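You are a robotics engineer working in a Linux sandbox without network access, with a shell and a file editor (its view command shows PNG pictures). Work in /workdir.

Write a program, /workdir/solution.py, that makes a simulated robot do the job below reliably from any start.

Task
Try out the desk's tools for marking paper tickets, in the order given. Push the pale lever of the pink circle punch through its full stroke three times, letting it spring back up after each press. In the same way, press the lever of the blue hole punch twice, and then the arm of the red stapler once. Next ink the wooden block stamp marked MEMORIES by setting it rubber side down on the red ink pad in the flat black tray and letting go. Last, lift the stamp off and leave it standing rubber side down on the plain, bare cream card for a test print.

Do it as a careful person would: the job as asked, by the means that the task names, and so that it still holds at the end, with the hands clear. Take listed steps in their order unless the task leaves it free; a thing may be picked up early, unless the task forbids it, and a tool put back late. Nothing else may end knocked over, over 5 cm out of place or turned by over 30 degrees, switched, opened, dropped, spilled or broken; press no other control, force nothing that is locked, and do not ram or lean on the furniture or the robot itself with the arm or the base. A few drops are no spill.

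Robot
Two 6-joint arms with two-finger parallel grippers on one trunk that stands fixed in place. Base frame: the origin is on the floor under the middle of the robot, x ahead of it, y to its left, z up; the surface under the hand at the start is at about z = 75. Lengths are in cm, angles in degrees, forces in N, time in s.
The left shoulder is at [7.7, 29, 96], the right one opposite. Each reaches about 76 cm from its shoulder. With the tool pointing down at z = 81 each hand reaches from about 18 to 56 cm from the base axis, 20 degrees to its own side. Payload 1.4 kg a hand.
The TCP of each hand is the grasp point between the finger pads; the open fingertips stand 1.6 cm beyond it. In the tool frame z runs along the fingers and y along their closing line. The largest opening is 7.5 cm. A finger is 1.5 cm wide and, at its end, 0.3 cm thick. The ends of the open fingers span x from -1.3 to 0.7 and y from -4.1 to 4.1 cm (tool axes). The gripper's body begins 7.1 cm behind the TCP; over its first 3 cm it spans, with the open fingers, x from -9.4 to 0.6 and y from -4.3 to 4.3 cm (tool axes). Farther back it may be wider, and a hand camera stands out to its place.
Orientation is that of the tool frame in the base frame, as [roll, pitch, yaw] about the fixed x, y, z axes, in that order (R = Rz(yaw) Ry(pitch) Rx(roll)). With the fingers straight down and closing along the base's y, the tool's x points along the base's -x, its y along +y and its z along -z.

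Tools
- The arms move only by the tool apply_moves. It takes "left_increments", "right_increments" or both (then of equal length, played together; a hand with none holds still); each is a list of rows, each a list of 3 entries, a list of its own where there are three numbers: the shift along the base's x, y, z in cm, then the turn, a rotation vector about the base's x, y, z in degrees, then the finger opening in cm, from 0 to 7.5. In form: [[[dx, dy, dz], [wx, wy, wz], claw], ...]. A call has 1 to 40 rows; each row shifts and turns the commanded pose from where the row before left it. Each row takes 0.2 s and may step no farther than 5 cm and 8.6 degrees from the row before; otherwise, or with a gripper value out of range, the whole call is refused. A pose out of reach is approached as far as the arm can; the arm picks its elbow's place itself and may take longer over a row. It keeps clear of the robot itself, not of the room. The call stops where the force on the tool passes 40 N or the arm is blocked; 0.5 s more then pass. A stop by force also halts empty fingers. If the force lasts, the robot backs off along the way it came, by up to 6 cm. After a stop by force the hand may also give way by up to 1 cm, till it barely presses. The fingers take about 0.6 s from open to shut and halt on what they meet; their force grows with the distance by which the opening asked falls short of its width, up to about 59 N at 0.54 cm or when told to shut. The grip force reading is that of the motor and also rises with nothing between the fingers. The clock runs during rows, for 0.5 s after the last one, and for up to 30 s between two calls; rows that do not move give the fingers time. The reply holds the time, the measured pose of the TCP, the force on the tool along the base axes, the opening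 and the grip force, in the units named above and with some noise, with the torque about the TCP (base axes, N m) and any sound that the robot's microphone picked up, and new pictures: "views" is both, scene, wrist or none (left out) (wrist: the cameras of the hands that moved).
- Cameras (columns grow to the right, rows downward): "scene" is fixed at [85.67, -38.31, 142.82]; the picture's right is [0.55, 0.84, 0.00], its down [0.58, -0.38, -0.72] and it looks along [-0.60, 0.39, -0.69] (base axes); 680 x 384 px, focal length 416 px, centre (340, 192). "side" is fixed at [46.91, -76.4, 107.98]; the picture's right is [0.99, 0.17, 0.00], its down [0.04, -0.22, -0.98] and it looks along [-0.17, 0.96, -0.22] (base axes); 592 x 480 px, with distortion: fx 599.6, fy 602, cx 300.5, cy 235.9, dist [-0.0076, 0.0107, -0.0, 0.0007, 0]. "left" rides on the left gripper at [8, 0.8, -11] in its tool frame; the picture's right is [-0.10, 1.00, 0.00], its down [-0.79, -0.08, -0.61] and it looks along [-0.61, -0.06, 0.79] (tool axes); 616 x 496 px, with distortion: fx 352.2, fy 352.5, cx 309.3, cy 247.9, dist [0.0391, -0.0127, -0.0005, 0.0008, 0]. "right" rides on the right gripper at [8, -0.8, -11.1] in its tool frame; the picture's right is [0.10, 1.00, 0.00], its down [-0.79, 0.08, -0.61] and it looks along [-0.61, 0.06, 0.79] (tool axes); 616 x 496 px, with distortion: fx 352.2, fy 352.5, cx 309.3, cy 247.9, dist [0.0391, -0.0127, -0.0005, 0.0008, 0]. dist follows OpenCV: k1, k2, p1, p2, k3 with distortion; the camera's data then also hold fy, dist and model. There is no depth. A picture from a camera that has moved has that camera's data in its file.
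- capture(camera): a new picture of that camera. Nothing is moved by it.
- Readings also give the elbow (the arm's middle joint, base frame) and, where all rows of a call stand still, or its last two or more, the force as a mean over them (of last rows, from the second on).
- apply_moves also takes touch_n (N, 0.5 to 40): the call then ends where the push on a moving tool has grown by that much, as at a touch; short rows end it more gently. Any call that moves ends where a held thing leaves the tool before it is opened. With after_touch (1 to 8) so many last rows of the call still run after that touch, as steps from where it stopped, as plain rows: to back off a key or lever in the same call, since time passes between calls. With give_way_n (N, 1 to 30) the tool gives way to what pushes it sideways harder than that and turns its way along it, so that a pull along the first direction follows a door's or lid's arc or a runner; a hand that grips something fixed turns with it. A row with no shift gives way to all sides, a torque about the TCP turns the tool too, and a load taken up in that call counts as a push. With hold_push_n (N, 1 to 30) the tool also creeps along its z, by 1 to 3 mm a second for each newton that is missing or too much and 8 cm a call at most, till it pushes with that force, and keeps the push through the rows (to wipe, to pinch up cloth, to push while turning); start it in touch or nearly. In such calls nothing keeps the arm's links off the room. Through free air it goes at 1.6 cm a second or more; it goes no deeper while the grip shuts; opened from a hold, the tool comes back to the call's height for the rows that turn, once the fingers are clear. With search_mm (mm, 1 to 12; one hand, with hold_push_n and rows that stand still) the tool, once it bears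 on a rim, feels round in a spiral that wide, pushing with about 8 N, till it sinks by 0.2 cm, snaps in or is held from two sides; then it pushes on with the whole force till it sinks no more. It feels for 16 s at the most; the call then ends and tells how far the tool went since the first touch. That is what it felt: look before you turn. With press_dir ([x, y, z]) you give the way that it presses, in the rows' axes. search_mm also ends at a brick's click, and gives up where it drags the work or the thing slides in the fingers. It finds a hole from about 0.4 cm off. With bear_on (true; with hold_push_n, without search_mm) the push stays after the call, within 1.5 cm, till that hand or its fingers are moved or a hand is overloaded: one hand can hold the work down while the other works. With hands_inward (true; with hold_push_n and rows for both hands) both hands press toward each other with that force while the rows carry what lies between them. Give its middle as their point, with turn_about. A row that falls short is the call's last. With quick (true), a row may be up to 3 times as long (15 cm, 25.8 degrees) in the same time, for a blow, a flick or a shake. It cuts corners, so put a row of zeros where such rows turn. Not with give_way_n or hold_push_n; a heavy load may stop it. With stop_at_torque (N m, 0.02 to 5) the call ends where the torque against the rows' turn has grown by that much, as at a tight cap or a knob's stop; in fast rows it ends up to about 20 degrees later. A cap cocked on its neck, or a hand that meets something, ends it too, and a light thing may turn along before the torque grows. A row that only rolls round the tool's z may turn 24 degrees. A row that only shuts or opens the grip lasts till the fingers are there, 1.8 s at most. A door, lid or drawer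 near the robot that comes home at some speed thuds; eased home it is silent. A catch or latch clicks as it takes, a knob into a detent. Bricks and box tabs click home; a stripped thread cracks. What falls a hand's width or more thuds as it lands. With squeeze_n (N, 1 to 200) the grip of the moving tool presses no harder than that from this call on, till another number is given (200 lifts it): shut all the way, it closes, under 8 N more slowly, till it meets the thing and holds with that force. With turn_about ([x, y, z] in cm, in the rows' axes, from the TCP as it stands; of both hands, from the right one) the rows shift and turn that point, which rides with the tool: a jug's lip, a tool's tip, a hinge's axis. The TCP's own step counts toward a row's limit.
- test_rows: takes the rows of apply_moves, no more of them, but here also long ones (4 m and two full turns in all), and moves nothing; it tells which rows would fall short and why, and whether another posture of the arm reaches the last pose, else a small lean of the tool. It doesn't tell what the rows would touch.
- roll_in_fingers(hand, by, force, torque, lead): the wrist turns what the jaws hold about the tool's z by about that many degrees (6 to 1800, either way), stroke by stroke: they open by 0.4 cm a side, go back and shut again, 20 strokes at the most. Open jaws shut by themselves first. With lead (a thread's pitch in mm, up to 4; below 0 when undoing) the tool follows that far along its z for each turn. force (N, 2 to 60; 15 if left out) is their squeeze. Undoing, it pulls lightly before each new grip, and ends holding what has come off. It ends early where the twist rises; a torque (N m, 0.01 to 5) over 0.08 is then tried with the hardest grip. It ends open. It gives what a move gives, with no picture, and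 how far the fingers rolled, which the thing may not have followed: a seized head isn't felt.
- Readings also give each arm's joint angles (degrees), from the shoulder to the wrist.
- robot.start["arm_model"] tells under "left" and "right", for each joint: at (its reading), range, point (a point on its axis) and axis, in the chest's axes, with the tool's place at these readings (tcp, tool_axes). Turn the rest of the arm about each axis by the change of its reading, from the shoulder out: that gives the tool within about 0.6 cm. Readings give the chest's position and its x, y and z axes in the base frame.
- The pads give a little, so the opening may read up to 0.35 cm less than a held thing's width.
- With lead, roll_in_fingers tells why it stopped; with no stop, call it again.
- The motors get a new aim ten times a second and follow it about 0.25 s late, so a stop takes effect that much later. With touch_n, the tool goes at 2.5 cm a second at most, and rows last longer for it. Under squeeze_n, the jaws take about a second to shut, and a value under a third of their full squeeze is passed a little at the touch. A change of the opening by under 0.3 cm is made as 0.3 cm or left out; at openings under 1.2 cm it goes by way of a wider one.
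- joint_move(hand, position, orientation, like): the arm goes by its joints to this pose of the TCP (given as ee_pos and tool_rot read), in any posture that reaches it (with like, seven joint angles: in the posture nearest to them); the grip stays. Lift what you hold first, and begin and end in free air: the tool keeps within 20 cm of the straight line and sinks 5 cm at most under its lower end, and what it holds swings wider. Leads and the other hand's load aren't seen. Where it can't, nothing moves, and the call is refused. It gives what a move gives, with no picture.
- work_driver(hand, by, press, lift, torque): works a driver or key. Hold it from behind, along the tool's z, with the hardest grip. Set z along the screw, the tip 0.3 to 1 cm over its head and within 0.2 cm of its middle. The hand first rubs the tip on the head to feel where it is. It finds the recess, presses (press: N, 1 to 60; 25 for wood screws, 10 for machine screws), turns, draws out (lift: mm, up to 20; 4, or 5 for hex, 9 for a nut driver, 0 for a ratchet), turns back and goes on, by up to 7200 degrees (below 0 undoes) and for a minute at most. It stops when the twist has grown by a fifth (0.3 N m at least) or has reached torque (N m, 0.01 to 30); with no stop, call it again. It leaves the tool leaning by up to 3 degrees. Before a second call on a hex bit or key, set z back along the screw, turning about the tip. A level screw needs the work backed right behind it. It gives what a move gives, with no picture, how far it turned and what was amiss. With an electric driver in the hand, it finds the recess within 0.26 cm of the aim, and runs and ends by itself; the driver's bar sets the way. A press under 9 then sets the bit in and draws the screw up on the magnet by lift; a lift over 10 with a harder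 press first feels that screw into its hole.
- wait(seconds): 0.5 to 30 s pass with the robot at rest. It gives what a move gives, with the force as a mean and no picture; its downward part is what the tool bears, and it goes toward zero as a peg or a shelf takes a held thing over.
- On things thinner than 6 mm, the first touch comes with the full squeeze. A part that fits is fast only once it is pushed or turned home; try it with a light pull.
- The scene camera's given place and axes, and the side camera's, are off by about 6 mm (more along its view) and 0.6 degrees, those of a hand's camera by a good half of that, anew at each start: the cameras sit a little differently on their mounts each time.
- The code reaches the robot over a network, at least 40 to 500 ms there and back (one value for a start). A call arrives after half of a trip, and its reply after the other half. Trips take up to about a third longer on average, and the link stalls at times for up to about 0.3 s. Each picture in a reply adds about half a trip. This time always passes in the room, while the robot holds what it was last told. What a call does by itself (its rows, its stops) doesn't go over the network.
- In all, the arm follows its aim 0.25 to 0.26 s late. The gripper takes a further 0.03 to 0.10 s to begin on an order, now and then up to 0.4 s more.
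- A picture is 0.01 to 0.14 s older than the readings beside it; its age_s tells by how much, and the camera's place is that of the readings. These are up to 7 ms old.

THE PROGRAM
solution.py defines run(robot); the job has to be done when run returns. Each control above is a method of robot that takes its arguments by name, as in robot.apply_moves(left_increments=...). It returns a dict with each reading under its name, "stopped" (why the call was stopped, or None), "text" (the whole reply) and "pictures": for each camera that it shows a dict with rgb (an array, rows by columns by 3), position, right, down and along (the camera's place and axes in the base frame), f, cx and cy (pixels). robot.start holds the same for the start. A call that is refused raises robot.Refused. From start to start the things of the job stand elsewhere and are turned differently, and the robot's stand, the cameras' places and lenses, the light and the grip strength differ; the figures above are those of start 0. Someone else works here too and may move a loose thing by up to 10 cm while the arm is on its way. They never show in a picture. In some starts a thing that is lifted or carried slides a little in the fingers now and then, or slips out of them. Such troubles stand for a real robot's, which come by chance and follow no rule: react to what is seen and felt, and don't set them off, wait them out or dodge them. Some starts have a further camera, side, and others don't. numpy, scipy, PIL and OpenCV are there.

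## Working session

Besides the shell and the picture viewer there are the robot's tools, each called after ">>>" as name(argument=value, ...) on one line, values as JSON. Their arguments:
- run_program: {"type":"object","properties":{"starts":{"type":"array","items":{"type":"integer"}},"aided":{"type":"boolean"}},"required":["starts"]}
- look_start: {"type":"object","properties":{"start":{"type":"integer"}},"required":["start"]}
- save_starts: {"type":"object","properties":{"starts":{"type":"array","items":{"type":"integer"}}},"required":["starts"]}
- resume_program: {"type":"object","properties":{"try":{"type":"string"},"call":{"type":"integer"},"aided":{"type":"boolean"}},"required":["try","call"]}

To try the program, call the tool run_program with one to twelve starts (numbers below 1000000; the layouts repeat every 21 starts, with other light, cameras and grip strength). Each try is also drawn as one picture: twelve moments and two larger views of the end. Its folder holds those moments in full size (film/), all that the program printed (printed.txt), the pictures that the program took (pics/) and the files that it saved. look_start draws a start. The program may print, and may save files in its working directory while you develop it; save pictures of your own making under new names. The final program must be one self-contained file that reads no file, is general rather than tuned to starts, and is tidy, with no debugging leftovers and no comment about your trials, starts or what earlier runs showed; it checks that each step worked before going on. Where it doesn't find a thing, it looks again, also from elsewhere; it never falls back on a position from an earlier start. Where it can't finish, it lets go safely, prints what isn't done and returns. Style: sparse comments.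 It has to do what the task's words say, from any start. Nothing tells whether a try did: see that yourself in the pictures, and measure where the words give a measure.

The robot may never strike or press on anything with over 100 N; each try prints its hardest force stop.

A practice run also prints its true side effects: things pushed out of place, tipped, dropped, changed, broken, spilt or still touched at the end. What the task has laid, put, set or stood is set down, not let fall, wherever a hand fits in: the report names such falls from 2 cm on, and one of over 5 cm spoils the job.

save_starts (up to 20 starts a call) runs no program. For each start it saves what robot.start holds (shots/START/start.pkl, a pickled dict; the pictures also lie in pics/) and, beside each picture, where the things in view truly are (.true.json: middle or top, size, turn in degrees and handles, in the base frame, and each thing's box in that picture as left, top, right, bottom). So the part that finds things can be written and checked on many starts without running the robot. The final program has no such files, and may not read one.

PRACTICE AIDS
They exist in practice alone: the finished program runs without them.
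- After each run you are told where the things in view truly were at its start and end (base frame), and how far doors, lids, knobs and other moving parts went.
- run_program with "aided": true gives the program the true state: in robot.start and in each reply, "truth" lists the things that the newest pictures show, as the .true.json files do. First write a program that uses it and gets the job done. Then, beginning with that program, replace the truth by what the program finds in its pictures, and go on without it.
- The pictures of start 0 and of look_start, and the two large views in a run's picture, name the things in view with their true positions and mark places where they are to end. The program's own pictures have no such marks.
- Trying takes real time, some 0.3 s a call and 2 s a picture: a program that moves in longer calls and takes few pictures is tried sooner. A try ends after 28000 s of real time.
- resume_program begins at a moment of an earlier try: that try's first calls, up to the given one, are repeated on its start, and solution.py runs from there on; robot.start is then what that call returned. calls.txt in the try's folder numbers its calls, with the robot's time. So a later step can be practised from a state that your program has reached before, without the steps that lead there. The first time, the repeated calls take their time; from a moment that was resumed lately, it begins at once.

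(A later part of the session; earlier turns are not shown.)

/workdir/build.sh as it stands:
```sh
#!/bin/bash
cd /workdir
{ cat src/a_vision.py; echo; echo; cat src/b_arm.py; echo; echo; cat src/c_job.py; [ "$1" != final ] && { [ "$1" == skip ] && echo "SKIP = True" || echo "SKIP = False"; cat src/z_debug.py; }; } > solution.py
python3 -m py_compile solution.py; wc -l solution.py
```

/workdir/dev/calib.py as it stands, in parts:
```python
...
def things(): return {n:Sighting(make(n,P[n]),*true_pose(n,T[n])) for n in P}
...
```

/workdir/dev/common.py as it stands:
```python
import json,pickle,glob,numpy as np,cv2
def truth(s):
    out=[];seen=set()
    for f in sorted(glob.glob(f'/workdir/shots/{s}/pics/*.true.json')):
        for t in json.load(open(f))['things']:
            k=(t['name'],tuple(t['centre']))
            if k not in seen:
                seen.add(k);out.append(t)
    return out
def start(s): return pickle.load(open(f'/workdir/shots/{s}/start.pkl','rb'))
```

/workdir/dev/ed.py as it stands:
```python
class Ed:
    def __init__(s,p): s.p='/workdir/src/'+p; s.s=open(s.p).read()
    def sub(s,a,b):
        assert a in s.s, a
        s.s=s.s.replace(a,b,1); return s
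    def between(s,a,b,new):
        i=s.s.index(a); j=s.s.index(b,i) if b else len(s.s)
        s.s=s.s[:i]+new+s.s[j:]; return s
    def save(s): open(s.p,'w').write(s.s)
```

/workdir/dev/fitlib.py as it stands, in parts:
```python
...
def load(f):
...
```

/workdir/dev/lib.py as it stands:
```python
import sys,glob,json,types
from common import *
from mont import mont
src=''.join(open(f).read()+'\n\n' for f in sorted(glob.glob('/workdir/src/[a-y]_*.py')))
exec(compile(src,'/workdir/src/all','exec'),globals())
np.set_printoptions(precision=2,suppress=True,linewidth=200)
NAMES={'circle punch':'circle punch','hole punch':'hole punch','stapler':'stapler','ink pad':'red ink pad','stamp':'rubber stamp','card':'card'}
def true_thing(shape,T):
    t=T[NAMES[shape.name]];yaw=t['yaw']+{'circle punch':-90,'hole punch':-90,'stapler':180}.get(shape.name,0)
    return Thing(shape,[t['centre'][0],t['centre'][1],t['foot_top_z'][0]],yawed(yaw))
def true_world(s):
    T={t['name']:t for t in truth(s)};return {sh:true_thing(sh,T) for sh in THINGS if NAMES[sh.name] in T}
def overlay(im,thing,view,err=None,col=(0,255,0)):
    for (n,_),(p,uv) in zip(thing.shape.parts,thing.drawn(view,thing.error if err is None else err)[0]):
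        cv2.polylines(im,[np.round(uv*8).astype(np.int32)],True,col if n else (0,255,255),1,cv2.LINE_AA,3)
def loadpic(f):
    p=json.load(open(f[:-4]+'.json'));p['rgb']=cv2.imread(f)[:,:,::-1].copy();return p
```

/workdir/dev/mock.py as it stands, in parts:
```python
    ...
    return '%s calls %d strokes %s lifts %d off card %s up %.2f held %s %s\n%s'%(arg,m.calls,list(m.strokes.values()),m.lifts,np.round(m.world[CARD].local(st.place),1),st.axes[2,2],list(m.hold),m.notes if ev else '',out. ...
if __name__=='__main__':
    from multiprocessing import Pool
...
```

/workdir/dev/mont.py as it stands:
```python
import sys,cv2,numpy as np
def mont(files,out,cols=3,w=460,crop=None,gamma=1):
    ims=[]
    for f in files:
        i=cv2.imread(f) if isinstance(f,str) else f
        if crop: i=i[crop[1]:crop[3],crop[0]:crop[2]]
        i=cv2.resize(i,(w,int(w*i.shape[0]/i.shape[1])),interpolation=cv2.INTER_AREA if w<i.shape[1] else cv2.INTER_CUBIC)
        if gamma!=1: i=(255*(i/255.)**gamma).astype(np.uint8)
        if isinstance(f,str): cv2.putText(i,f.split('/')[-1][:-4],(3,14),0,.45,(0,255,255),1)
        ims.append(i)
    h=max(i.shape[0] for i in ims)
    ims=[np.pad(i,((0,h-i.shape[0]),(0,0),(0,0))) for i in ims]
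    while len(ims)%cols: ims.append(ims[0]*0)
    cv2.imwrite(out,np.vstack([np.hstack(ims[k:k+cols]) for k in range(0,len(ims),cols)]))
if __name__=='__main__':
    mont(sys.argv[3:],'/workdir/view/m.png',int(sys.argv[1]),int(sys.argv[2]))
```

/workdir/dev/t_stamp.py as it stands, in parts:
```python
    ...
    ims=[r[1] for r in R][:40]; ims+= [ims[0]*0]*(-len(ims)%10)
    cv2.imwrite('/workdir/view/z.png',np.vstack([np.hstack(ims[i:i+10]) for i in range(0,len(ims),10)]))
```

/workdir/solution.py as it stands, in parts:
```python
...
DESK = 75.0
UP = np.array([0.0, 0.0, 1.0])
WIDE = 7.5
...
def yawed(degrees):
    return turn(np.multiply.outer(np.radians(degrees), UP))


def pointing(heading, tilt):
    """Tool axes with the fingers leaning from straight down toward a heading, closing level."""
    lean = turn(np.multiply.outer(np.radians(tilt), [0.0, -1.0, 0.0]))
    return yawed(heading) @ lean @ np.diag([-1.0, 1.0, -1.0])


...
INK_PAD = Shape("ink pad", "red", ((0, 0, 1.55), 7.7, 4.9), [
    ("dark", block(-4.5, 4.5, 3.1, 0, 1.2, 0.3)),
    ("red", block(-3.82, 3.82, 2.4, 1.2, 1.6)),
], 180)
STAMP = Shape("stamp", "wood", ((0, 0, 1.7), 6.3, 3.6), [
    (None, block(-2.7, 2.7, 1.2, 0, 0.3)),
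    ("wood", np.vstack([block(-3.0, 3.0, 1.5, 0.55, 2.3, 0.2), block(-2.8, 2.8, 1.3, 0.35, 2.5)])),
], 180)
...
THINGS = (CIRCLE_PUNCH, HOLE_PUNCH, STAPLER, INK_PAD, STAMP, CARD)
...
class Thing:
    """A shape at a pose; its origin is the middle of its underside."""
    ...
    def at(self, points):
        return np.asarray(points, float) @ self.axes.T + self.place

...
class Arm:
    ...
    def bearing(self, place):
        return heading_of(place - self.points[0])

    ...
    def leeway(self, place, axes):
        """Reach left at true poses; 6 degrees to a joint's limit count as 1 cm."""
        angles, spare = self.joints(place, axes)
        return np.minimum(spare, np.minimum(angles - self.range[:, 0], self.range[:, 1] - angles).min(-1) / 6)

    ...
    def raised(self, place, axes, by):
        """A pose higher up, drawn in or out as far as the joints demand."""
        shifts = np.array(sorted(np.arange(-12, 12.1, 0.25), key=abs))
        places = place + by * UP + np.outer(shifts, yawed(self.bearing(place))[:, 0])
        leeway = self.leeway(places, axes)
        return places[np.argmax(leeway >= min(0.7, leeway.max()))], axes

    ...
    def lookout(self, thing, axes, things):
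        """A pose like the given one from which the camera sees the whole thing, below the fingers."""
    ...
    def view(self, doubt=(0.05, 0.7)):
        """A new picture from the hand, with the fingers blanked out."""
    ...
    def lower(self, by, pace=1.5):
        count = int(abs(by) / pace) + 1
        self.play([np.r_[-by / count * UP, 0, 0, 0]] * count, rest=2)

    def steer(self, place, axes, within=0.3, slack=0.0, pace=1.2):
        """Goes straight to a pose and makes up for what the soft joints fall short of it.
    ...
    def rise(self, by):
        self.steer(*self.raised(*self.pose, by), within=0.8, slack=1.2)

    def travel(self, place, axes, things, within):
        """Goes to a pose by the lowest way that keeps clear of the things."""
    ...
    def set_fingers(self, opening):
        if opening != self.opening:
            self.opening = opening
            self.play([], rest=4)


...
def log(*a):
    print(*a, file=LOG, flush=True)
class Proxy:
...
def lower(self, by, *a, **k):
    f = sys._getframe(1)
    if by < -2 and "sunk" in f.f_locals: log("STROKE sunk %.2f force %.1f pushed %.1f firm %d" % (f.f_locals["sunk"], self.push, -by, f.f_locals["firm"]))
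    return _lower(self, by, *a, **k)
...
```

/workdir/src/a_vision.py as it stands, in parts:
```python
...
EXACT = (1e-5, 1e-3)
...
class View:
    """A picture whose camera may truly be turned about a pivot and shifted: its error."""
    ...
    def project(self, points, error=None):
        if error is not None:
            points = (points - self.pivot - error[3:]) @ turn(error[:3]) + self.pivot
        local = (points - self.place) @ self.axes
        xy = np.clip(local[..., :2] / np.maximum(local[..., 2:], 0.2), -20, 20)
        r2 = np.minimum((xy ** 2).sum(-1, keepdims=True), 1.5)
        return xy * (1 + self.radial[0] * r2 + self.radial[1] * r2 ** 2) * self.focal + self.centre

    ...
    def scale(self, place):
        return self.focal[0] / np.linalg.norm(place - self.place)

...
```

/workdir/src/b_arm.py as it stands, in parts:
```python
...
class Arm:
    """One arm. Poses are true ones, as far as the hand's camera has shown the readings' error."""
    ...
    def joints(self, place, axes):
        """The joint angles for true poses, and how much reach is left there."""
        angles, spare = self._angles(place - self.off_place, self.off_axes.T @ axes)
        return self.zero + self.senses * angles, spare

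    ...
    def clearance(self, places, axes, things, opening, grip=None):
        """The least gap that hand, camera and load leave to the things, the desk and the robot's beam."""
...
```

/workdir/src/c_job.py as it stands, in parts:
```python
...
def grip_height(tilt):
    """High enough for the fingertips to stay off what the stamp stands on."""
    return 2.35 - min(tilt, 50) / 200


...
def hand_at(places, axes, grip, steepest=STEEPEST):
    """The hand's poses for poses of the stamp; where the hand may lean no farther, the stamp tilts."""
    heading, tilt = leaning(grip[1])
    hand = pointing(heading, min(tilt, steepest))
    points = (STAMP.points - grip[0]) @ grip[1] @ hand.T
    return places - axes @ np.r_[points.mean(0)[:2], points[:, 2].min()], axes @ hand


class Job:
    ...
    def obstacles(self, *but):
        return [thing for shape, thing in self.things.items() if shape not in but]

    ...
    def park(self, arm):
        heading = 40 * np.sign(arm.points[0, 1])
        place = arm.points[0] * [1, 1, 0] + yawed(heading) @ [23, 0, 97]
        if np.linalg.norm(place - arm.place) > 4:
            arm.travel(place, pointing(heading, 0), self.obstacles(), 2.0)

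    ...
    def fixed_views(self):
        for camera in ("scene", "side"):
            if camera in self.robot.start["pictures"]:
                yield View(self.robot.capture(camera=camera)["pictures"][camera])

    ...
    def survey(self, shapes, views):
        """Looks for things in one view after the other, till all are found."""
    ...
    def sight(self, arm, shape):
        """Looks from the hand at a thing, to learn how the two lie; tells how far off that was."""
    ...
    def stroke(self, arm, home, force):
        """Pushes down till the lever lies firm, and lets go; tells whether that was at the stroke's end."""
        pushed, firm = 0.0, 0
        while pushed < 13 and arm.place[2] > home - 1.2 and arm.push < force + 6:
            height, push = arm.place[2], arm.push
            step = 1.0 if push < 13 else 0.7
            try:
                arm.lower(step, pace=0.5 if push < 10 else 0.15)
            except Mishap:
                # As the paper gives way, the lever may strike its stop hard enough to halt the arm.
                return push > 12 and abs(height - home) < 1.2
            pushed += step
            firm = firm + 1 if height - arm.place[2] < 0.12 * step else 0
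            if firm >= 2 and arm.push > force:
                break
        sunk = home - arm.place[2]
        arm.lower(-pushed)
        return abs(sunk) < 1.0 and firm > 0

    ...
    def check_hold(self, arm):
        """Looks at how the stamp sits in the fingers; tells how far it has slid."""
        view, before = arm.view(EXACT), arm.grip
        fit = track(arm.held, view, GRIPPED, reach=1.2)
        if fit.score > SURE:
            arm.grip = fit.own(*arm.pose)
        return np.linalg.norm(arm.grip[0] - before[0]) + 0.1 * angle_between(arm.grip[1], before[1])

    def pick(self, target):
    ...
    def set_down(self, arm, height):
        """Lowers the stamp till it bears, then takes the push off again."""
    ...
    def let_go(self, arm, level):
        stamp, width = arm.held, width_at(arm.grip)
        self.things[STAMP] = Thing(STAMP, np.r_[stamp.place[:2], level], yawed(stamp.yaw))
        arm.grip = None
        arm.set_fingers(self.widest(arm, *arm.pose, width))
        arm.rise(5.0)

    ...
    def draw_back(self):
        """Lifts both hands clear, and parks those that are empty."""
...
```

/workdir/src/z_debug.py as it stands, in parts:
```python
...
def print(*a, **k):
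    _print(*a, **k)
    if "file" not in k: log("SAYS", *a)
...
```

```bash
cd /workdir/dev; python3 - <<'E'
from ed import Ed
e=Ed('c_job.py')
e.sub("return 2.35 - min(tilt, 50) / 200","return 2.25 - 0.003 * min(tilt, 50)")
e.sub('''            step = 1.0 if push < 13 else 0.7
            try:
                arm.lower(step, pace=0.5 if push < 10 else 0.15)''','''            step = 1.0 if push < 13 else 0.7
            try:
                arm.lower(step, pace=0.5 if height > home + 1.3 else 0.15)''')
e.save()
E
cat > scen_tumble.py <<'E'

def tumble_in(job, turns, endways=False, then=None):
    """Dev only: moves the stamp to a free place and tips it over by dead reckoning."""
    job.survey(THINGS, job.fixed_views())
    arm = job.pick(INK_PAD); job.check_hold(arm)
    place = np.array([36.0, 33.0, DESK]) if not hasattr(job, "site") else job.site
    head = arm.bearing(place)
    opts = [hand_at(place, yawed(head + k + (0 if endways else 90)), arm.grip) for k in (0, 180)]
    p, a = max(opts, key=lambda o: arm.leeway(*o))
    arm.travel(*arm.raised(p, a, 2.0), job.obstacles(), 0.4); job.set_down(arm, p[2]); job.let_go(arm, DESK)
    job.sight(arm, STAMP)
    c = job.things.pop(STAMP).at([0, 0, 1.25]); shots = []
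    for k in range(turns):
        a = pointing(head, -25); p = c - 0.6 * a[:, 2]
        arm.set_fingers(WIDE); arm.travel(*arm.raised(p, a, 3.5), job.obstacles(), 0.3); arm.steer(p, a, pace=0.7); arm.set_fingers(0.0)
        log("TUMBLE width", arm.width); arm.rise(4.0)
        a = pointing(head, 55); c = np.r_[c[:2], DESK + (3.0 if endways else 1.5 if k == 0 else 1.25)]; p = c - 0.6 * a[:, 2] + 0.3 * UP
        arm.steer(p + 4 * UP, a); arm.steer(p, a, pace=0.7); arm.set_fingers(WIDE); arm.rise(5.0)
        if then: then(job, arm, c, k)
    job.draw_back()
def shoot(job, arm, c, k):
    t = Thing(STAMP, c - 1.25 * UP, np.eye(3))
    for h, tl in ((-70, 0), (0, 10), (70, 0), (130, -10)):
        arm.travel(*arm.lookout(t, pointing(h, tl), job.obstacles()), job.obstacles() + [t], 1.0)
        v = arm.view(); pickle.dump((v, c, k), open("tum_%d_%d.pkl" % (k, h), "wb")) if False else None
        pickle.dump((v.rgb, v.free, v.place, v.axes, v.pivot, v.focal, v.centre, v.radial, c), open("tum_%d_h%d.pkl" % (k, h), "wb"))
    job.park(arm)
    for n, v in enumerate(job.fixed_views()):
        pickle.dump((v.rgb, v.free, v.place, v.axes, v.pivot, v.focal, v.centre, v.radial, c), open("tum_%d_f%d.pkl" % (k, n), "wb"))
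E
cd ..; ./build.sh skip; cat dev/scen_tumble.py >> solution.py; cat >> solution.py <<'E'
def run(robot):
    job = Job(Proxy(robot)); job.site = np.array([33.0, 37.0, DESK]); tumble_in(job, 2, then=shoot)
E
```

```text
1332 solution.py
```

>>> run_program(starts=[0])

```text
start 0: the program crashed; ended at 174 s after 85 calls; force stops 0; side effects: stamp memories tipped; picture: runs/019_start0/film.png
truly, at the start (base frame, cm): punch lever middle [44.5, -5.0, 80.8], turned to -14.0 degrees (shut -14.0, open 0.0); hole punch lever middle [43.0, -22.0, 80.8], turned to -0.0 degrees (shut 0.0, open 16.0); stapler arm middle [42.0, 9.9, 79.1], turned to -0.0 degrees (shut 0.0, open 9.0); rubber stamp middle [32.0, 9.4, 76.2], turned 145.0 degrees; red ink pad middle [45.7, 26.4, 75.8], turned -137.0 degrees; card middle [57.5, -10.5, 75.0], turned 89.0 degrees; punch ram middle [44.0, -5.0, 78.8], slid to 1.22 (shut -0.1, open 1.4); card strip middle [41.2, -7.0, 76.2], turned -90.0 degrees; stapler middle [42.0, 10.0, 76.6], turned -90.0 degrees; hole punch middle [44.0, -22.0, 76.9], turned -90.0 degrees; circle punch middle [42.8, -5.0, 77.5], turned -90.0 degrees; self-adhesive button middle [62.1, 27.5, 75.4], turned -70.0 degrees; card strip middle [58.0, -36.5, 75.0], turned -93.0 degrees; self-adhesive button middle [66.5, -18.5, 75.3], turned -40.0 degrees; self-adhesive button middle [67.0, -8.5, 75.3], turned -90.0 degrees; self-adhesive button middle [67.5, -13.5, 75.3], turned -65.0 degrees
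truly, at the end (base frame, cm): punch lever middle [44.5, -5.0, 80.8], turned to -14.0 degrees (shut -14.0, open 0.0); hole punch lever middle [43.0, -22.0, 80.8], turned to -0.0 degrees (shut 0.0, open 16.0); stapler arm middle [42.0, 9.9, 79.1], turned to -0.0 degrees (shut 0.0, open 9.0); rubber stamp middle [33.7, 36.8, 76.2], turned -75.0 degrees; red ink pad middle [45.7, 26.4, 75.8], turned -137.0 degrees; card middle [57.5, -10.5, 75.0], turned 89.0 degrees; stapler middle [42.0, 10.0, 76.6], turned -90.0 degrees; self-adhesive button middle [62.1, 27.5, 75.4], turned -70.0 degrees; film strip paper middle [59.3, 53.9, 75.0], its own corners [[56.6, 54.8, 75.0], [57.7, 51.6, 75.0], [62.0, 53.1, 75.0], [61.0, 56.3, 75.0]], 100% lying open; short piece of twine middle [64.1, 28.7, 75.3]; black paper offcut middle [56.6, 58.6, 75.0], its own corners [[52.5, 59.2, 75.0], [55.8, 55.1, 75.0], [60.4, 57.5, 75.0], [57.6, 62.7, 75.0]], 100% lying open; paper camera middle [59.3, 56.2, 75.2], its own corners [[57.5, 58.4, 75.2], [56.4, 55.8, 75.2], [61.1, 53.9, 75.2], [62.2, 56.5, 75.3]], 100% lying open; heart sticker middle [65.3, 25.0, 75.2], turned -90.0 degrees; hole punch middle [44.0, -22.0, 76.9], turned -90.0 degrees; white tape roll middle [59.5, 61.8, 75.7], turned -90.0 degrees; starry paper card middle [58.8, 62.6, 75.1], its own corners [[56.7, 66.1, 75.1], [56.3, 58.6, 75.1], [61.0, 59.1, 75.2], [61.2, 66.6, 75.2]], 100% lying open
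truly, parts that move: punch lever turns from -14 (shut) to 0 (open) degrees: -14 at the start, -14 to -14 on the way, -14 at the end; hole punch lever turns from 0 (shut) to 16 (open) degrees: -0 at the start, -0 to -0 on the way, -0 at the end; stapler arm turns from 0 (shut) to 9 (open) degrees: -0 at the start, -0 to -0 on the way, -0 at the end; punch ram slides from -1 (shut) to 14 (open) mm: 12.2 at the start, 12.2 to 12.2 on the way, 12.2 at the end
Traceback (most recent call last):
  File "solution.py", line 1363, in run
    job = Job(Proxy(robot)); job.site = np.array([33.0, 37.0, DESK]); tumble_in(job, 2, then=shoot)
                                                                      ~~~~~~~~~^^^^^^^^^^^^^^^^^^^^
  File "solution.py", line 1350, in tumble_in
    arm.steer(p + 4 * UP, a); arm.steer(p, a, pace=0.7); arm.set_fingers(WIDE); arm.rise(5.0)
                                                                                ~~~~~~~~^^^^^
  File "solution.py", line 702, in rise
    self.steer(*self.raised(*self.pose, by), within=0.8, slack=1.2)
    ~~~~~~~~~~^^^^^^^^^^^^^^^^^^^^^^^^^^^^^^^^^^^^^^^^^^^^^^^^^^^^^
  File "solution.py", line 699, in steer
    raise Mishap(f"the {self.side} hand did not get to where it was sent")
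<run_path>.Mishap: the left hand did not get to where it was sent
```

```bash
cd /workdir; tail -22 runs/019_start0/log.txt | sed -E 's/ +/ /g' | cut -c1-170; cat > dev/tumview.py <<'E'
from lib import *
import pickle
def load_tum(f):
    rgb,free,place,axes,pivot,focal,centre,radial,c=pickle.load(open(f,'rb'))
    v=View(dict(rgb=rgb,f=focal[0],fy=focal[1],cx=centre[0],cy=centre[1],dist=radial),(place,axes),pivot,(0.025,0.7) if '_h' in f else EXACT);v.free=free;return v,c
if __name__=='__main__':
    tiles=[]
    for f in sorted(glob.glob(sys.argv[1])):
        v,c=load_tum(f);u=v.project(c).astype(int);r=int(5.5*v.scale(c))
        im=cv2.copyMakeBorder(v.rgb[:,:,::-1].copy(),200,200,200,200,cv2.BORDER_CONSTANT)[u[1]+200-r:u[1]+200+r,u[0]+200-r:u[0]+200+r]
        im=cv2.resize(im,(190,190),interpolation=cv2.INTER_CUBIC);cv2.putText(im,f.split('tum_')[1][:-4],(3,14),0,0.5,(0,0,255),1);tiles.append(im)
    while len(tiles)%6: tiles.append(tiles[0]*0)
    cv2.imwrite('/workdir/view/z.png',np.vstack([np.hstack(tiles[i:i+6]) for i in range(0,len(tiles),6)]))
E
cd dev; python3 tumview.py '../runs/019_start0/tum_*'
```

```text
 #65 t140 steer<travel<tumble_in l 20 [ 15.61 3.42 -16.22] p [32.94, 36.89, 80.53] F [-4.2, 0.2, 0.9] w 7.49 
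 #66 t142 steer<travel<tumble_in l 2 [ 0.5 -0.11 0. ] p [33.73, 36.86, 80.38] F [0.5, 0.2, 0.0] w 7.49 
 #67 t143 steer<travel<tumble_in l 2 [-0.29 -0.08 0. ] p [33.46, 36.68, 80.3] F [1.8, 0.6, 0.2] w 7.49 
 #68 t145 steer<tumble_in<run l 7 [-0.02 0.1 -3.62] p [33.55, 36.77, 77.21] F [0.7, 0.0, 0.7] w 7.49 
 #69 t147 steer<tumble_in<run l 2 [-0.11 0.01 -0.53] p [33.54, 36.79, 77.12] F [-1.7, -0.2, 4.8] w 7.49 
 #70 t148 steer<tumble_in<run l 2 [-0.1 -0.01 -0.44] p [33.54, 36.79, 77.11] F [-0.7, 0.5, 5.8] w 7.49 
 #71 t149 steer<tumble_in<run l 2 [-0.1 -0.01 -0.43] p [33.55, 36.8, 77.1] F [0.7, 0.7, 7.3] w 7.49 
 #72 t151 set_fingers<tumble_in<run l 4 [0. 0. 0.] p [33.58, 36.47, 77.03] F [0.05, -0.38, 7.67] w 5.89 
TUMBLE width 5.89
 #73 t153 steer<rise<tumble_in l 5 [0. 0. 4.] p [33.08, 36.46, 78.82] F [3.4, -0.4, -1.2] w 5.89 
 #74 t155 steer<rise<tumble_in l 3 [0.5 0.01 2.21] p [33.35, 36.53, 80.97] F [1.0, -0.7, -2.3] w 5.89 
 #75 t158 steer<tumble_in<run l 15 [-0.63 0.06 -0.44] p [32.82, 36.65, 81.13] F [-1.5, 0.9, 4.0] w 5.89 
 #76 t160 steer<tumble_in<run l 2 [-0.1 -0.06 -0.6 ] p [32.68, 36.62, 80.56] F [-0.3, 0.7, 2.8] w 5.89 
 #77 t162 steer<tumble_in<run l 7 [ 0.04 -0.03 -4.03] p [33.23, 36.75, 77.21] F [-1.0, 0.4, 5.0] w 5.89 
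 #78 t164 steer<tumble_in<run l 3 [-0.51 -0.16 -0.68] p [33.59, 36.74, 77.19] F [-1.1, 0.5, 0.5] w 5.89 
 #79 t165 steer<tumble_in<run l 3 [-0.87 -0.15 -0.66] p [33.54, 36.81, 77.17] F [-0.4, -0.1, 6.0] w 5.89 
 #80 t167 steer<tumble_in<run l 3 [-0.82 -0.22 -0.64] p [33.55, 36.78, 77.13] F [-2.0, -0.4, 8.0] w 5.89 
 #81 t169 set_fingers<tumble_in<run l 4 [0. 0. 0.] p [32.29, 36.47, 75.85] F [-0.62, 0.46, 3.12] w 7.49 
 #82 t170 steer<rise<tumble_in l 6 [0.97 0.24 5. ] p [31.36, 36.29, 75.98] F [0.6, -0.4, -4.1] w 7.49 
 #83 t171 steer<rise<tumble_in l 6 [1.9 0.42 4.87] p [31.36, 36.29, 75.98] F [0.1, 0.1, -3.9] w 7.49 
 #84 t172 steer<rise<tumble_in l 6 [1.9 0.42 4.87] p [31.36, 36.29, 75.98] F [0.2, 0.0, -2.4] w 7.49 
 #85 t173 steer<rise<tumble_in l 6 [1.9 0.42 4.87] p [31.36, 36.29, 75.98] F [0.2, -0.4, -3.4] w 7.49 
```

View /workdir/view/z.png

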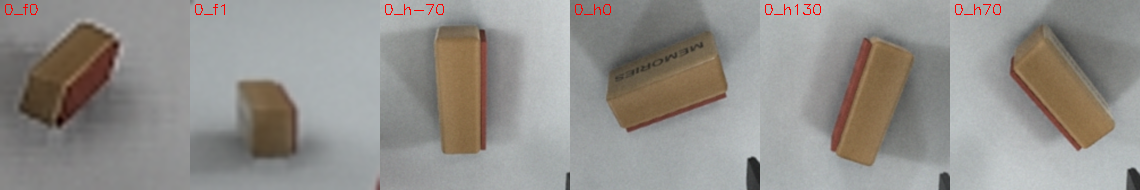

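```bash
cd /workdir; ls runs/019_start0/film; tail -3 runs/019_start0/calls.txt | cut -c1-400; python3 dev/mont.py 1 620 runs/019_start0/film/11*; cd dev; python3 - <<'E'
from lib import *
class R: start=start(0)
a=Arm(R,'left'); print(a.range.T)
for p in ([33.5,36.8,77.1],[31.36,36.29,75.98],[33.3,36.7,80.9]):
    ax=pointing(17,55); p=np.array(p); print(a.joints(p,ax), a.leeway(p,ax), a.clearance(p[None],ax[None],[],7.5))
E
```

```text
00_0s.png
01_9s.png
02_28s.png
03_41s.png
04_53s.png
05_75s.png
06_87s.png
07_109s.png
08_123s.png
09_131s.png
10_158s.png
11_174s.png
83 171.1 s apply_moves
84 172.2 s apply_moves
85 173.3 s apply_moves
[[-148.  -88.    2.  -88.    2. -118.]
 [ 173.  118.  175.   88.  178.  118.]]
(array([-11.92,  26.69, 173.1 , -74.68,  94.16,   2.92]), np.float64(42.28490051748038)) 0.3170210560467221 [0.49]
(array([-11.7 ,  37.64, 177.3 , -89.82,  94.33,   3.04]), np.float64(44.13282172968738)) -0.38298007208793666 [-0.63]
(array([-11.73,   3.09, 173.2 , -51.18,  94.31,   3.03]), np.float64(42.33020058345569)) 0.29984299485965 [-0.33]
```

View /workdir/view/m.png

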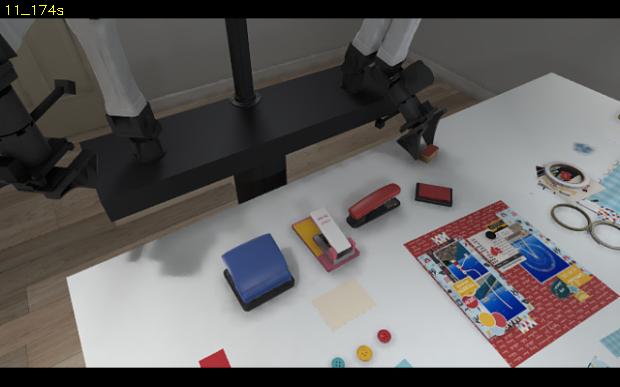

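```bash
cd /workdir; ./build.sh skip; cat dev/scen_tumble.py >> solution.py; cat >> solution.py <<'E'
def run(robot):
    job = Job(Proxy(robot)); job.site = np.array([39.0, 43.0, DESK]); end = int(robot.start["left_ee_pos"][0] * 100) % 3 == 0
    tumble_in(job, 1 if end else 2, endways=end, then=shoot)
E
```

```text
1332 solution.py
```

>>> run_program(starts=[0,42,63,84])

```text
start 0: the program crashed; ended at 177 s after 84 calls; force stops 0; side effects: stamp memories tipped; stamp memories is still touched; picture: runs/020_start0/film.png
truly, at the start (base frame, cm): punch lever middle [44.5, -5.0, 80.8], turned to -14.0 degrees (shut -14.0, open 0.0); hole punch lever middle [43.0, -22.0, 80.8], turned to -0.0 degrees (shut 0.0, open 16.0); stapler arm middle [42.0, 9.9, 79.1], turned to -0.0 degrees (shut 0.0, open 9.0); rubber stamp middle [32.0, 9.4, 76.2], turned 145.0 degrees; red ink pad middle [45.7, 26.4, 75.8], turned -137.0 degrees; card middle [57.5, -10.5, 75.0], turned 89.0 degrees; punch ram middle [44.0, -5.0, 78.8], slid to 1.22 (shut -0.1, open 1.4); card strip middle [41.2, -7.0, 76.2], turned -90.0 degrees; stapler middle [42.0, 10.0, 76.6], turned -90.0 degrees; hole punch middle [44.0, -22.0, 76.9], turned -90.0 degrees; circle punch middle [42.8, -5.0, 77.5], turned -90.0 degrees; self-adhesive button middle [62.1, 27.5, 75.4], turned -70.0 degrees; card strip middle [58.0, -36.5, 75.0], turned -93.0 degrees; self-adhesive button middle [66.5, -18.5, 75.3], turned -40.0 degrees; self-adhesive button middle [67.0, -8.5, 75.3], turned -90.0 degrees; self-adhesive button middle [67.5, -13.5, 75.3], turned -65.0 degrees
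truly, at the end (base frame, cm): punch lever middle [44.5, -5.0, 80.8], turned to -14.0 degrees (shut -14.0, open 0.0); hole punch lever middle [43.0, -22.0, 80.8], turned to -0.0 degrees (shut 0.0, open 16.0); stapler arm middle [42.0, 9.9, 79.1], turned to -0.0 degrees (shut 0.0, open 9.0); rubber stamp middle [39.4, 42.8, 76.6], turned -67.0 degrees; red ink pad middle [45.7, 26.4, 75.8], turned -137.0 degrees; card middle [57.5, -10.5, 75.0], turned 89.0 degrees; film strip paper middle [59.3, 53.9, 75.0], its own corners [[56.6, 54.8, 75.0], [57.7, 51.6, 75.0], [62.0, 53.1, 75.0], [61.0, 56.3, 75.0]], 100% lying open; black paper offcut middle [56.6, 58.6, 75.0], its own corners [[52.5, 59.2, 75.0], [55.8, 55.1, 75.0], [60.4, 57.5, 75.0], [57.6, 62.7, 75.0]], 100% lying open; paper camera middle [59.3, 56.2, 75.2], its own corners [[57.5, 58.4, 75.2], [56.4, 55.8, 75.2], [61.1, 53.9, 75.2], [62.2, 56.5, 75.3]], 100% lying open; self-adhesive button middle [62.1, 27.5, 75.4], turned -70.0 degrees; white tape roll middle [59.5, 61.8, 75.7], turned -90.0 degrees; paper ticket middle [59.5, 61.9, 75.2], its own corners [[57.6, 62.7, 75.2], [59.6, 59.7, 75.2], [61.4, 61.0, 75.3], [59.4, 64.0, 75.2]], 100% lying open; starry paper card middle [58.8, 62.6, 75.1], its own corners [[56.7, 66.1, 75.1], [56.3, 58.6, 75.1], [61.0, 59.1, 75.2], [61.2, 66.6, 75.2]], 100% lying open; round paper tag middle [62.7, 57.9, 75.3], its own corners [[60.8, 59.8, 75.2], [60.8, 55.8, 75.3], [64.7, 56.0, 75.4], [64.7, 60.1, 75.3]], 100% lying open; backing card middle [61.9, 60.2, 75.2], its own corners [[57.2, 67.3, 75.1], [55.8, 54.5, 75.1], [66.4, 53.0, 75.3], [68.1, 66.0, 75.4]], 100% lying open; short piece of twine middle [64.1, 28.7, 75.3]
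truly, parts that move: punch lever turns from -14 (shut) to 0 (open) degrees: -14 at the start, -14 to -14 on the way, -14 at the end; hole punch lever turns from 0 (shut) to 16 (open) degrees: -0 at the start, -0 to -0 on the way, -0 at the end; stapler arm turns from 0 (shut) to 9 (open) degrees: -0 at the start, -0 to -0 on the way, -0 at the end; punch ram slides from -1 (shut) to 14 (open) mm: 12.2 at the start, 12.2 to 12.2 on the way, 12.2 at the end
Traceback (most recent call last):
  File "solution.py", line 1364, in run
    tumble_in(job, 1 if end else 2, endways=end, then=shoot)
    ~~~~~~~~~^^^^^^^^^^^^^^^^^^^^^^^^^^^^^^^^^^^^^^^^^^^^^^^
  File "solution.py", line 1350, in tumble_in
    arm.steer(p + 4 * UP, a); arm.steer(p, a, pace=0.7); arm.set_fingers(WIDE); arm.rise(5.0)
                              ~~~~~~~~~^^^^^^^^^^^^^^^^
  File "solution.py", line 699, in steer
    raise Mishap(f"the {self.side} hand did not get to where it was sent")
<run_path>.Mishap: the left hand did not get to where it was sent

start 42: the program ran to its end; ended at 184 s after 98 calls; force stops 0; side effects: stamp memories tipped; picture: runs/020_start42/film.png
truly, at the start (base frame, cm): punch lever middle [44.5, -5.0, 80.8], turned to -14.0 degrees (shut -14.0, open 0.0); hole punch lever middle [43.0, -22.0, 80.8], turned to -0.0 degrees (shut 0.0, open 16.0); stapler arm middle [42.0, 9.9, 79.1], turned to -0.0 degrees (shut 0.0, open 9.0); rubber stamp middle [32.0, 9.4, 76.2], turned 145.0 degrees; red ink pad middle [45.7, 26.4, 75.8], turned -137.0 degrees; card middle [57.5, -10.5, 75.0], turned 89.0 degrees; punch ram middle [44.0, -5.0, 78.8], slid to 1.22 (shut -0.1, open 1.4); card strip middle [41.2, -7.0, 76.2], turned -90.0 degrees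; stapler middle [42.0, 10.0, 76.6], turned -90.0 degrees; hole punch middle [44.0, -22.0, 76.9], turned -90.0 degrees; circle punch middle [42.8, -5.0, 77.5], turned -90.0 degrees; self-adhesive button middle [62.1, 27.5, 75.4], turned -70.0 degrees; card strip middle [58.0, -36.5, 75.0], turned -93.0 degrees
truly, at the end (base frame, cm): punch lever middle [44.5, -5.0, 80.8], turned to -14.0 degrees (shut -14.0, open 0.0); hole punch lever middle [43.0, -22.0, 80.8], turned to -0.0 degrees (shut 0.0, open 16.0); stapler arm middle [42.0, 9.9, 79.1], turned to -0.0 degrees (shut 0.0, open 9.0); rubber stamp middle [39.4, 43.2, 76.2], turned -68.0 degrees; red ink pad middle [45.7, 26.4, 75.8], turned -137.0 degrees; card middle [57.5, -10.5, 75.0], turned 89.0 degrees; hole punch middle [44.0, -22.0, 76.9], turned -90.0 degrees; black paper offcut middle [56.6, 58.6, 75.0], its own corners [[52.5, 59.2, 75.0], [55.8, 55.1, 75.0], [60.4, 57.5, 75.0], [57.6, 62.7, 75.0]], 100% lying open; card strip middle [58.0, -36.5, 75.0], turned -93.0 degrees; paper word strip middle [56.0, 61.4, 75.1], its own corners [[55.8, 62.8, 75.1], [55.7, 60.0, 75.1], [56.2, 59.9, 75.1], [56.3, 62.8, 75.1]], 100% lying open; paper label middle [56.9, 60.8, 75.2], its own corners [[56.9, 62.2, 75.2], [56.4, 59.5, 75.2], [56.9, 59.3, 75.2], [57.4, 62.1, 75.2]], 100% lying open; film strip paper middle [59.3, 53.9, 75.0], its own corners [[56.6, 54.8, 75.0], [57.7, 51.6, 75.0], [62.0, 53.1, 75.0], [61.0, 56.3, 75.0]], 100% lying open; paper camera middle [59.3, 56.2, 75.2], its own corners [[57.5, 58.4, 75.2], [56.4, 55.8, 75.2], [61.1, 53.9, 75.2], [62.2, 56.5, 75.3]], 100% lying open; seat ticket middle [59.2, 61.1, 75.2], its own corners [[58.0, 63.3, 75.2], [58.6, 58.6, 75.2], [60.2, 58.9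, 75.2], [60.1, 63.6, 75.2]], 100% lying open; white tape roll middle [59.5, 61.8, 75.7], turned -90.0 degrees; starry paper card middle [58.8, 62.6, 75.1], its own corners [[56.7, 66.1, 75.1], [56.3, 58.6, 75.1], [61.0, 59.1, 75.2], [61.2, 66.6, 75.2]], 100% lying open
truly, parts that move: punch lever turns from -14 (shut) to 0 (open) degrees: -14 at the start, -14 to -14 on the way, -14 at the end; hole punch lever turns from 0 (shut) to 16 (open) degrees: -0 at the start, -0 to -0 on the way, -0 at the end; stapler arm turns from 0 (shut) to 9 (open) degrees: -0 at the start, -0 to -0 on the way, -0 at the end; punch ram slides from -1 (shut) to 14 (open) mm: 12.2 at the start, 12.2 to 12.2 on the way, 12.2 at the end

start 63: the program ran to its end; ended at 115 s after 65 calls; force stops 0; side effects: stamp memories tipped; picture: runs/020_start63/film.png
truly, at the start (base frame, cm): punch lever middle [44.5, -5.0, 80.8], turned to -14.0 degrees (shut -14.0, open 0.0); hole punch lever middle [43.0, -22.0, 80.8], turned to -0.0 degrees (shut 0.0, open 16.0); stapler arm middle [42.0, 9.9, 79.1], turned to -0.0 degrees (shut 0.0, open 9.0); rubber stamp middle [32.0, 9.4, 76.2], turned 145.0 degrees; red ink pad middle [45.7, 26.4, 75.8], turned -137.0 degrees; card middle [57.5, -10.5, 75.0], turned 89.0 degrees; stapler middle [42.0, 10.0, 76.6], turned -90.0 degrees; punch ram middle [44.0, -5.0, 78.8], slid to 1.22 (shut -0.1, open 1.4); card strip middle [41.2, -7.0, 76.2], turned -90.0 degrees; hole punch middle [44.0, -22.0, 76.9], turned -90.0 degrees; circle punch middle [42.8, -5.0, 77.5], turned -90.0 degrees; self-adhesive button middle [62.1, 27.5, 75.4], turned -70.0 degrees; card strip middle [58.0, -36.5, 75.0], turned -93.0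 degrees; self-adhesive button middle [66.5, -18.5, 75.3], turned -40.0 degrees; heart sticker middle [65.3, 25.0, 75.2], turned -90.0 degrees; short piece of twine middle [64.1, 28.7, 75.3]
truly, at the end (base frame, cm): punch lever middle [44.5, -5.0, 80.8], turned to -14.0 degrees (shut -14.0, open 0.0); hole punch lever middle [43.0, -22.0, 80.8], turned to -0.0 degrees (shut 0.0, open 16.0); stapler arm middle [42.0, 9.9, 79.1], turned to -0.0 degrees (shut 0.0, open 9.0); rubber stamp middle [38.8, 42.8, 78.0], turned -157.0 degrees; red ink pad middle [45.7, 26.4, 75.8], turned -137.0 degrees; card middle [57.5, -10.5, 75.0], turned 89.0 degrees; hole punch middle [44.0, -22.0, 76.9], turned -90.0 degrees; black paper offcut middle [56.6, 58.6, 75.0], its own corners [[52.5, 59.2, 75.0], [55.8, 55.1, 75.0], [60.4, 57.5, 75.0], [57.6, 62.7, 75.0]], 100% lying open; card strip middle [58.0, -36.5, 75.0], turned -93.0 degrees; white tape roll middle [59.5, 61.8, 75.7], turned -90.0 degrees
truly, parts that move: punch lever turns from -14 (shut) to 0 (open) degrees: -14 at the start, -14 to -14 on the way, -14 at the end; hole punch lever turns from 0 (shut) to 16 (open) degrees: -0 at the start, -0 to -0 on the way, -0 at the end; stapler arm turns from 0 (shut) to 9 (open) degrees: -0 at the start, -0 to -0 on the way, -0 at the end; punch ram slides from -1 (shut) to 14 (open) mm: 12.2 at the start, 12.2 to 12.2 on the way, 12.2 at the end

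start 84: the program ran to its end; ended at 184 s after 87 calls; force stops 0; side effects: stamp memories tipped; picture: runs/020_start84/film.png
truly, at the start (base frame, cm): punch lever middle [44.5, -5.0, 80.8], turned to -14.0 degrees (shut -14.0, open 0.0); hole punch lever middle [43.0, -22.0, 80.8], turned to -0.0 degrees (shut 0.0, open 16.0); stapler arm middle [42.0, 9.9, 79.1], turned to -0.0 degrees (shut 0.0, open 9.0); rubber stamp middle [32.0, 9.4, 76.2], turned 145.0 degrees; red ink pad middle [45.7, 26.4, 75.8], turned -137.0 degrees; card middle [57.5, -10.5, 75.0], turned 89.0 degrees; punch ram middle [44.0, -5.0, 78.8], slid to 1.22 (shut -0.1, open 1.4); card strip middle [41.2, -7.0, 76.2], turned -90.0 degrees; hole punch middle [44.0, -22.0, 76.9], turned -90.0 degrees; circle punch middle [42.8, -5.0, 77.5], turned -90.0 degrees; stapler middle [42.0, 10.0, 76.6], turned -90.0 degrees; card strip middle [58.0, -36.5, 75.0], turned -93.0 degrees; self-adhesive button middle [66.5, -18.5, 75.3], turned -40.0 degrees; self-adhesive button middle [67.0, -8.5, 75.3], turned -90.0 degrees; self-adhesive button middle [67.5, -13.5, 75.3], turned -65.0 degrees; self-adhesive button middle [62.1, 27.5, 75.4], turned -70.0 degrees
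truly, at the end (base frame, cm): punch lever middle [44.5, -5.0, 80.8], turned to -14.0 degrees (shut -14.0, open 0.0); hole punch lever middle [43.0, -22.0, 80.8], turned to -0.0 degrees (shut 0.0, open 16.0); stapler arm middle [42.0, 9.9, 79.1], turned to -0.0 degrees (shut 0.0, open 9.0); rubber stamp middle [38.3, 43.1, 76.2], turned 112.0 degrees; red ink pad middle [45.7, 26.4, 75.8], turned -137.0 degrees; card middle [57.5, -10.5, 75.0], turned 89.0 degrees; hole punch middle [44.0, -22.0, 76.9], turned -90.0 degrees; black paper offcut middle [56.6, 58.6, 75.0], its own corners [[52.5, 59.2, 75.0], [55.8, 55.1, 75.0], [60.4, 57.5, 75.0], [57.6, 62.7, 75.0]], 100% lying open; card strip middle [58.0, -36.5, 75.0], turned -93.0 degrees; film strip paper middle [59.3, 53.9, 75.0], its own corners [[56.6, 54.8, 75.0], [57.7, 51.6, 75.0], [62.0, 53.1, 75.0], [61.0, 56.3, 75.0]], 100% lying open; paper camera middle [59.3, 56.2, 75.2], its own corners [[57.5, 58.4, 75.2], [56.4, 55.8, 75.2], [61.1, 53.9, 75.2], [62.2, 56.5, 75.3]], 100% lying open; seat ticket middle [59.2, 61.1, 75.2], its own corners [[58.0, 63.3, 75.2], [58.6, 58.6, 75.2], [60.2, 58.9, 75.2], [60.1, 63.6, 75.2]], 100% lying open; white tape roll middle [59.5, 61.8, 75.7], turned -90.0 degrees; starry paper card middle [58.8, 62.6, 75.1], its own corners [[56.7, 66.1, 75.1], [56.3, 58.6, 75.1], [61.0, 59.1, 75.2], [61.2, 66.6, 75.2]], 100% lying open
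truly, parts that move: punch lever turns from -14 (shut) to 0 (open) degrees: -14 at the start, -14 to -14 on the way, -14 at the end; hole punch lever turns from 0 (shut) to 16 (open) degrees: -0 at the start, -0 to -0 on the way, -0 at the end; stapler arm turns from 0 (shut) to 9 (open) degrees: -0 at the start, -0 to -0 on the way, -0 at the end; punch ram slides from -1 (shut) to 14 (open) mm: 12.2 at the start, 12.2 to 12.2 on the way, 12.2 at the end
```

```bash
cd /workdir/dev; python3 tumview.py '../runs/020_start[468]*/tum_*'; tail -9 ../runs/020_start0/log.txt | sed -E 's/ +/ /g' | cut -c1-140; grep -A14 TUMBLE ../runs/020_start42/log.txt | head -14| sed -E 's/ +/ /g' | cut -c1-140
```

```text
TUMBLE width 5.89
 #77 t163 steer<rise<tumble_in l 5 [-1.41 -0.52 4. ] p [38.19, 42.02, 78.66] F [5.9, 1.8, -0.9] w 5.89 
 #78 t165 steer<rise<tumble_in l 3 [-0.39 -0.17 2.36] p [37.79, 41.89, 80.69] F [7.3, 2.4, -2.5] w 5.89 
 #79 t169 steer<tumble_in<run l 15 [ 0.74 0.61 -0.1 ] p [38.79, 42.47, 81.5] F [-0.3, 0.7, 2.3] w 5.89 
 #80 t170 steer<tumble_in<run l 2 [-0.26 0.03 -0.91] p [38.45, 42.41, 80.5] F [1.0, 0.4, 2.2] w 5.89 
 #81 t172 steer<tumble_in<run l 7 [ 0.08 0.09 -3.91] p [39.25, 42.9, 77.52] F [-1.1, -2.1, 5.1] w 5.89 
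 #82 t174 steer<tumble_in<run l 3 [-0.72 -0.4 -0.93] p [39.41, 42.96, 77.48] F [-1.7, -2.0, 4.0] w 5.89 
 #83 t175 steer<tumble_in<run l 3 [-0.88 -0.46 -0.89] p [39.43, 42.96, 77.44] F [-2.6, -1.3, 8.7] w 5.89 
 #84 t177 steer<tumble_in<run l 3 [-0.9 -0.46 -0.85] p [39.49, 42.8, 77.41] F [-2.8, 0.1, 7.1] w 5.89 
TUMBLE width 5.9
 #42 t77 steer<rise<tumble_in l 5 [-1.63 -0.63 4. ] p [38.26, 42.55, 78.02] F [5.5, 1.8, -1.6] w 5.9 
 #43 t78 steer<rise<tumble_in l 4 [-0.44 -0.24 2.97] p [37.97, 42.4, 80.7] F [-0.8, 0.2, -2.2] w 5.9 
 #44 t82 steer<tumble_in<run l 15 [0.85 0.55 0.19] p [39.05, 43.13, 81.78] F [0.6, 0.3, 3.5] w 5.9 
 #45 t83 steer<tumble_in<run l 2 [-0.23 -0.18 -0.89] p [38.69, 42.98, 80.81] F [-0.1, -0.5, 2.5] w 5.9 
 #46 t85 steer<tumble_in<run l 7 [ 0.13 -0.03 -3.92] p [38.59, 42.84, 76.74] F [0.3, -0.3, 1.9] w 5.9 
 #47 t86 set_fingers<tumble_in<run l 4 [0. 0. 0.] p [38.57, 42.82, 76.7] F [-0.84, 0.24, 3.06] w 7.5 
 #48 t88 steer<rise<tumble_in l 6 [0. 0. 5.] p [38.52, 42.86, 81.45] F [1.3, 0.7, -3.1] w 7.5 
 #49 t94 travel<shoot<tumble_in l 25 [-0.1 -0.24 5.39] p [38.61, 42.58, 87.22] F [-4.2, -1.2, -0.5] w 7.5 
 #51 t0 capture<view<shoot left p None F None w None 
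 #52 t100 travel<shoot<tumble_in l 18 [-1.02 -0.43 0. ] p [37.72, 42.22, 86.93] F [3.4, 1.3, -0.1] w 7.5 
 #54 t0 capture<view<shoot left p None F None w None 
 #55 t106 travel<shoot<tumble_in l 19 [2.55 0.75 0. ] p [40.32, 42.81, 87.3] F [-0.9, -0.7, 0.0] w 7.5 
 #57 t0 capture<view<shoot left p None F None w None 
```

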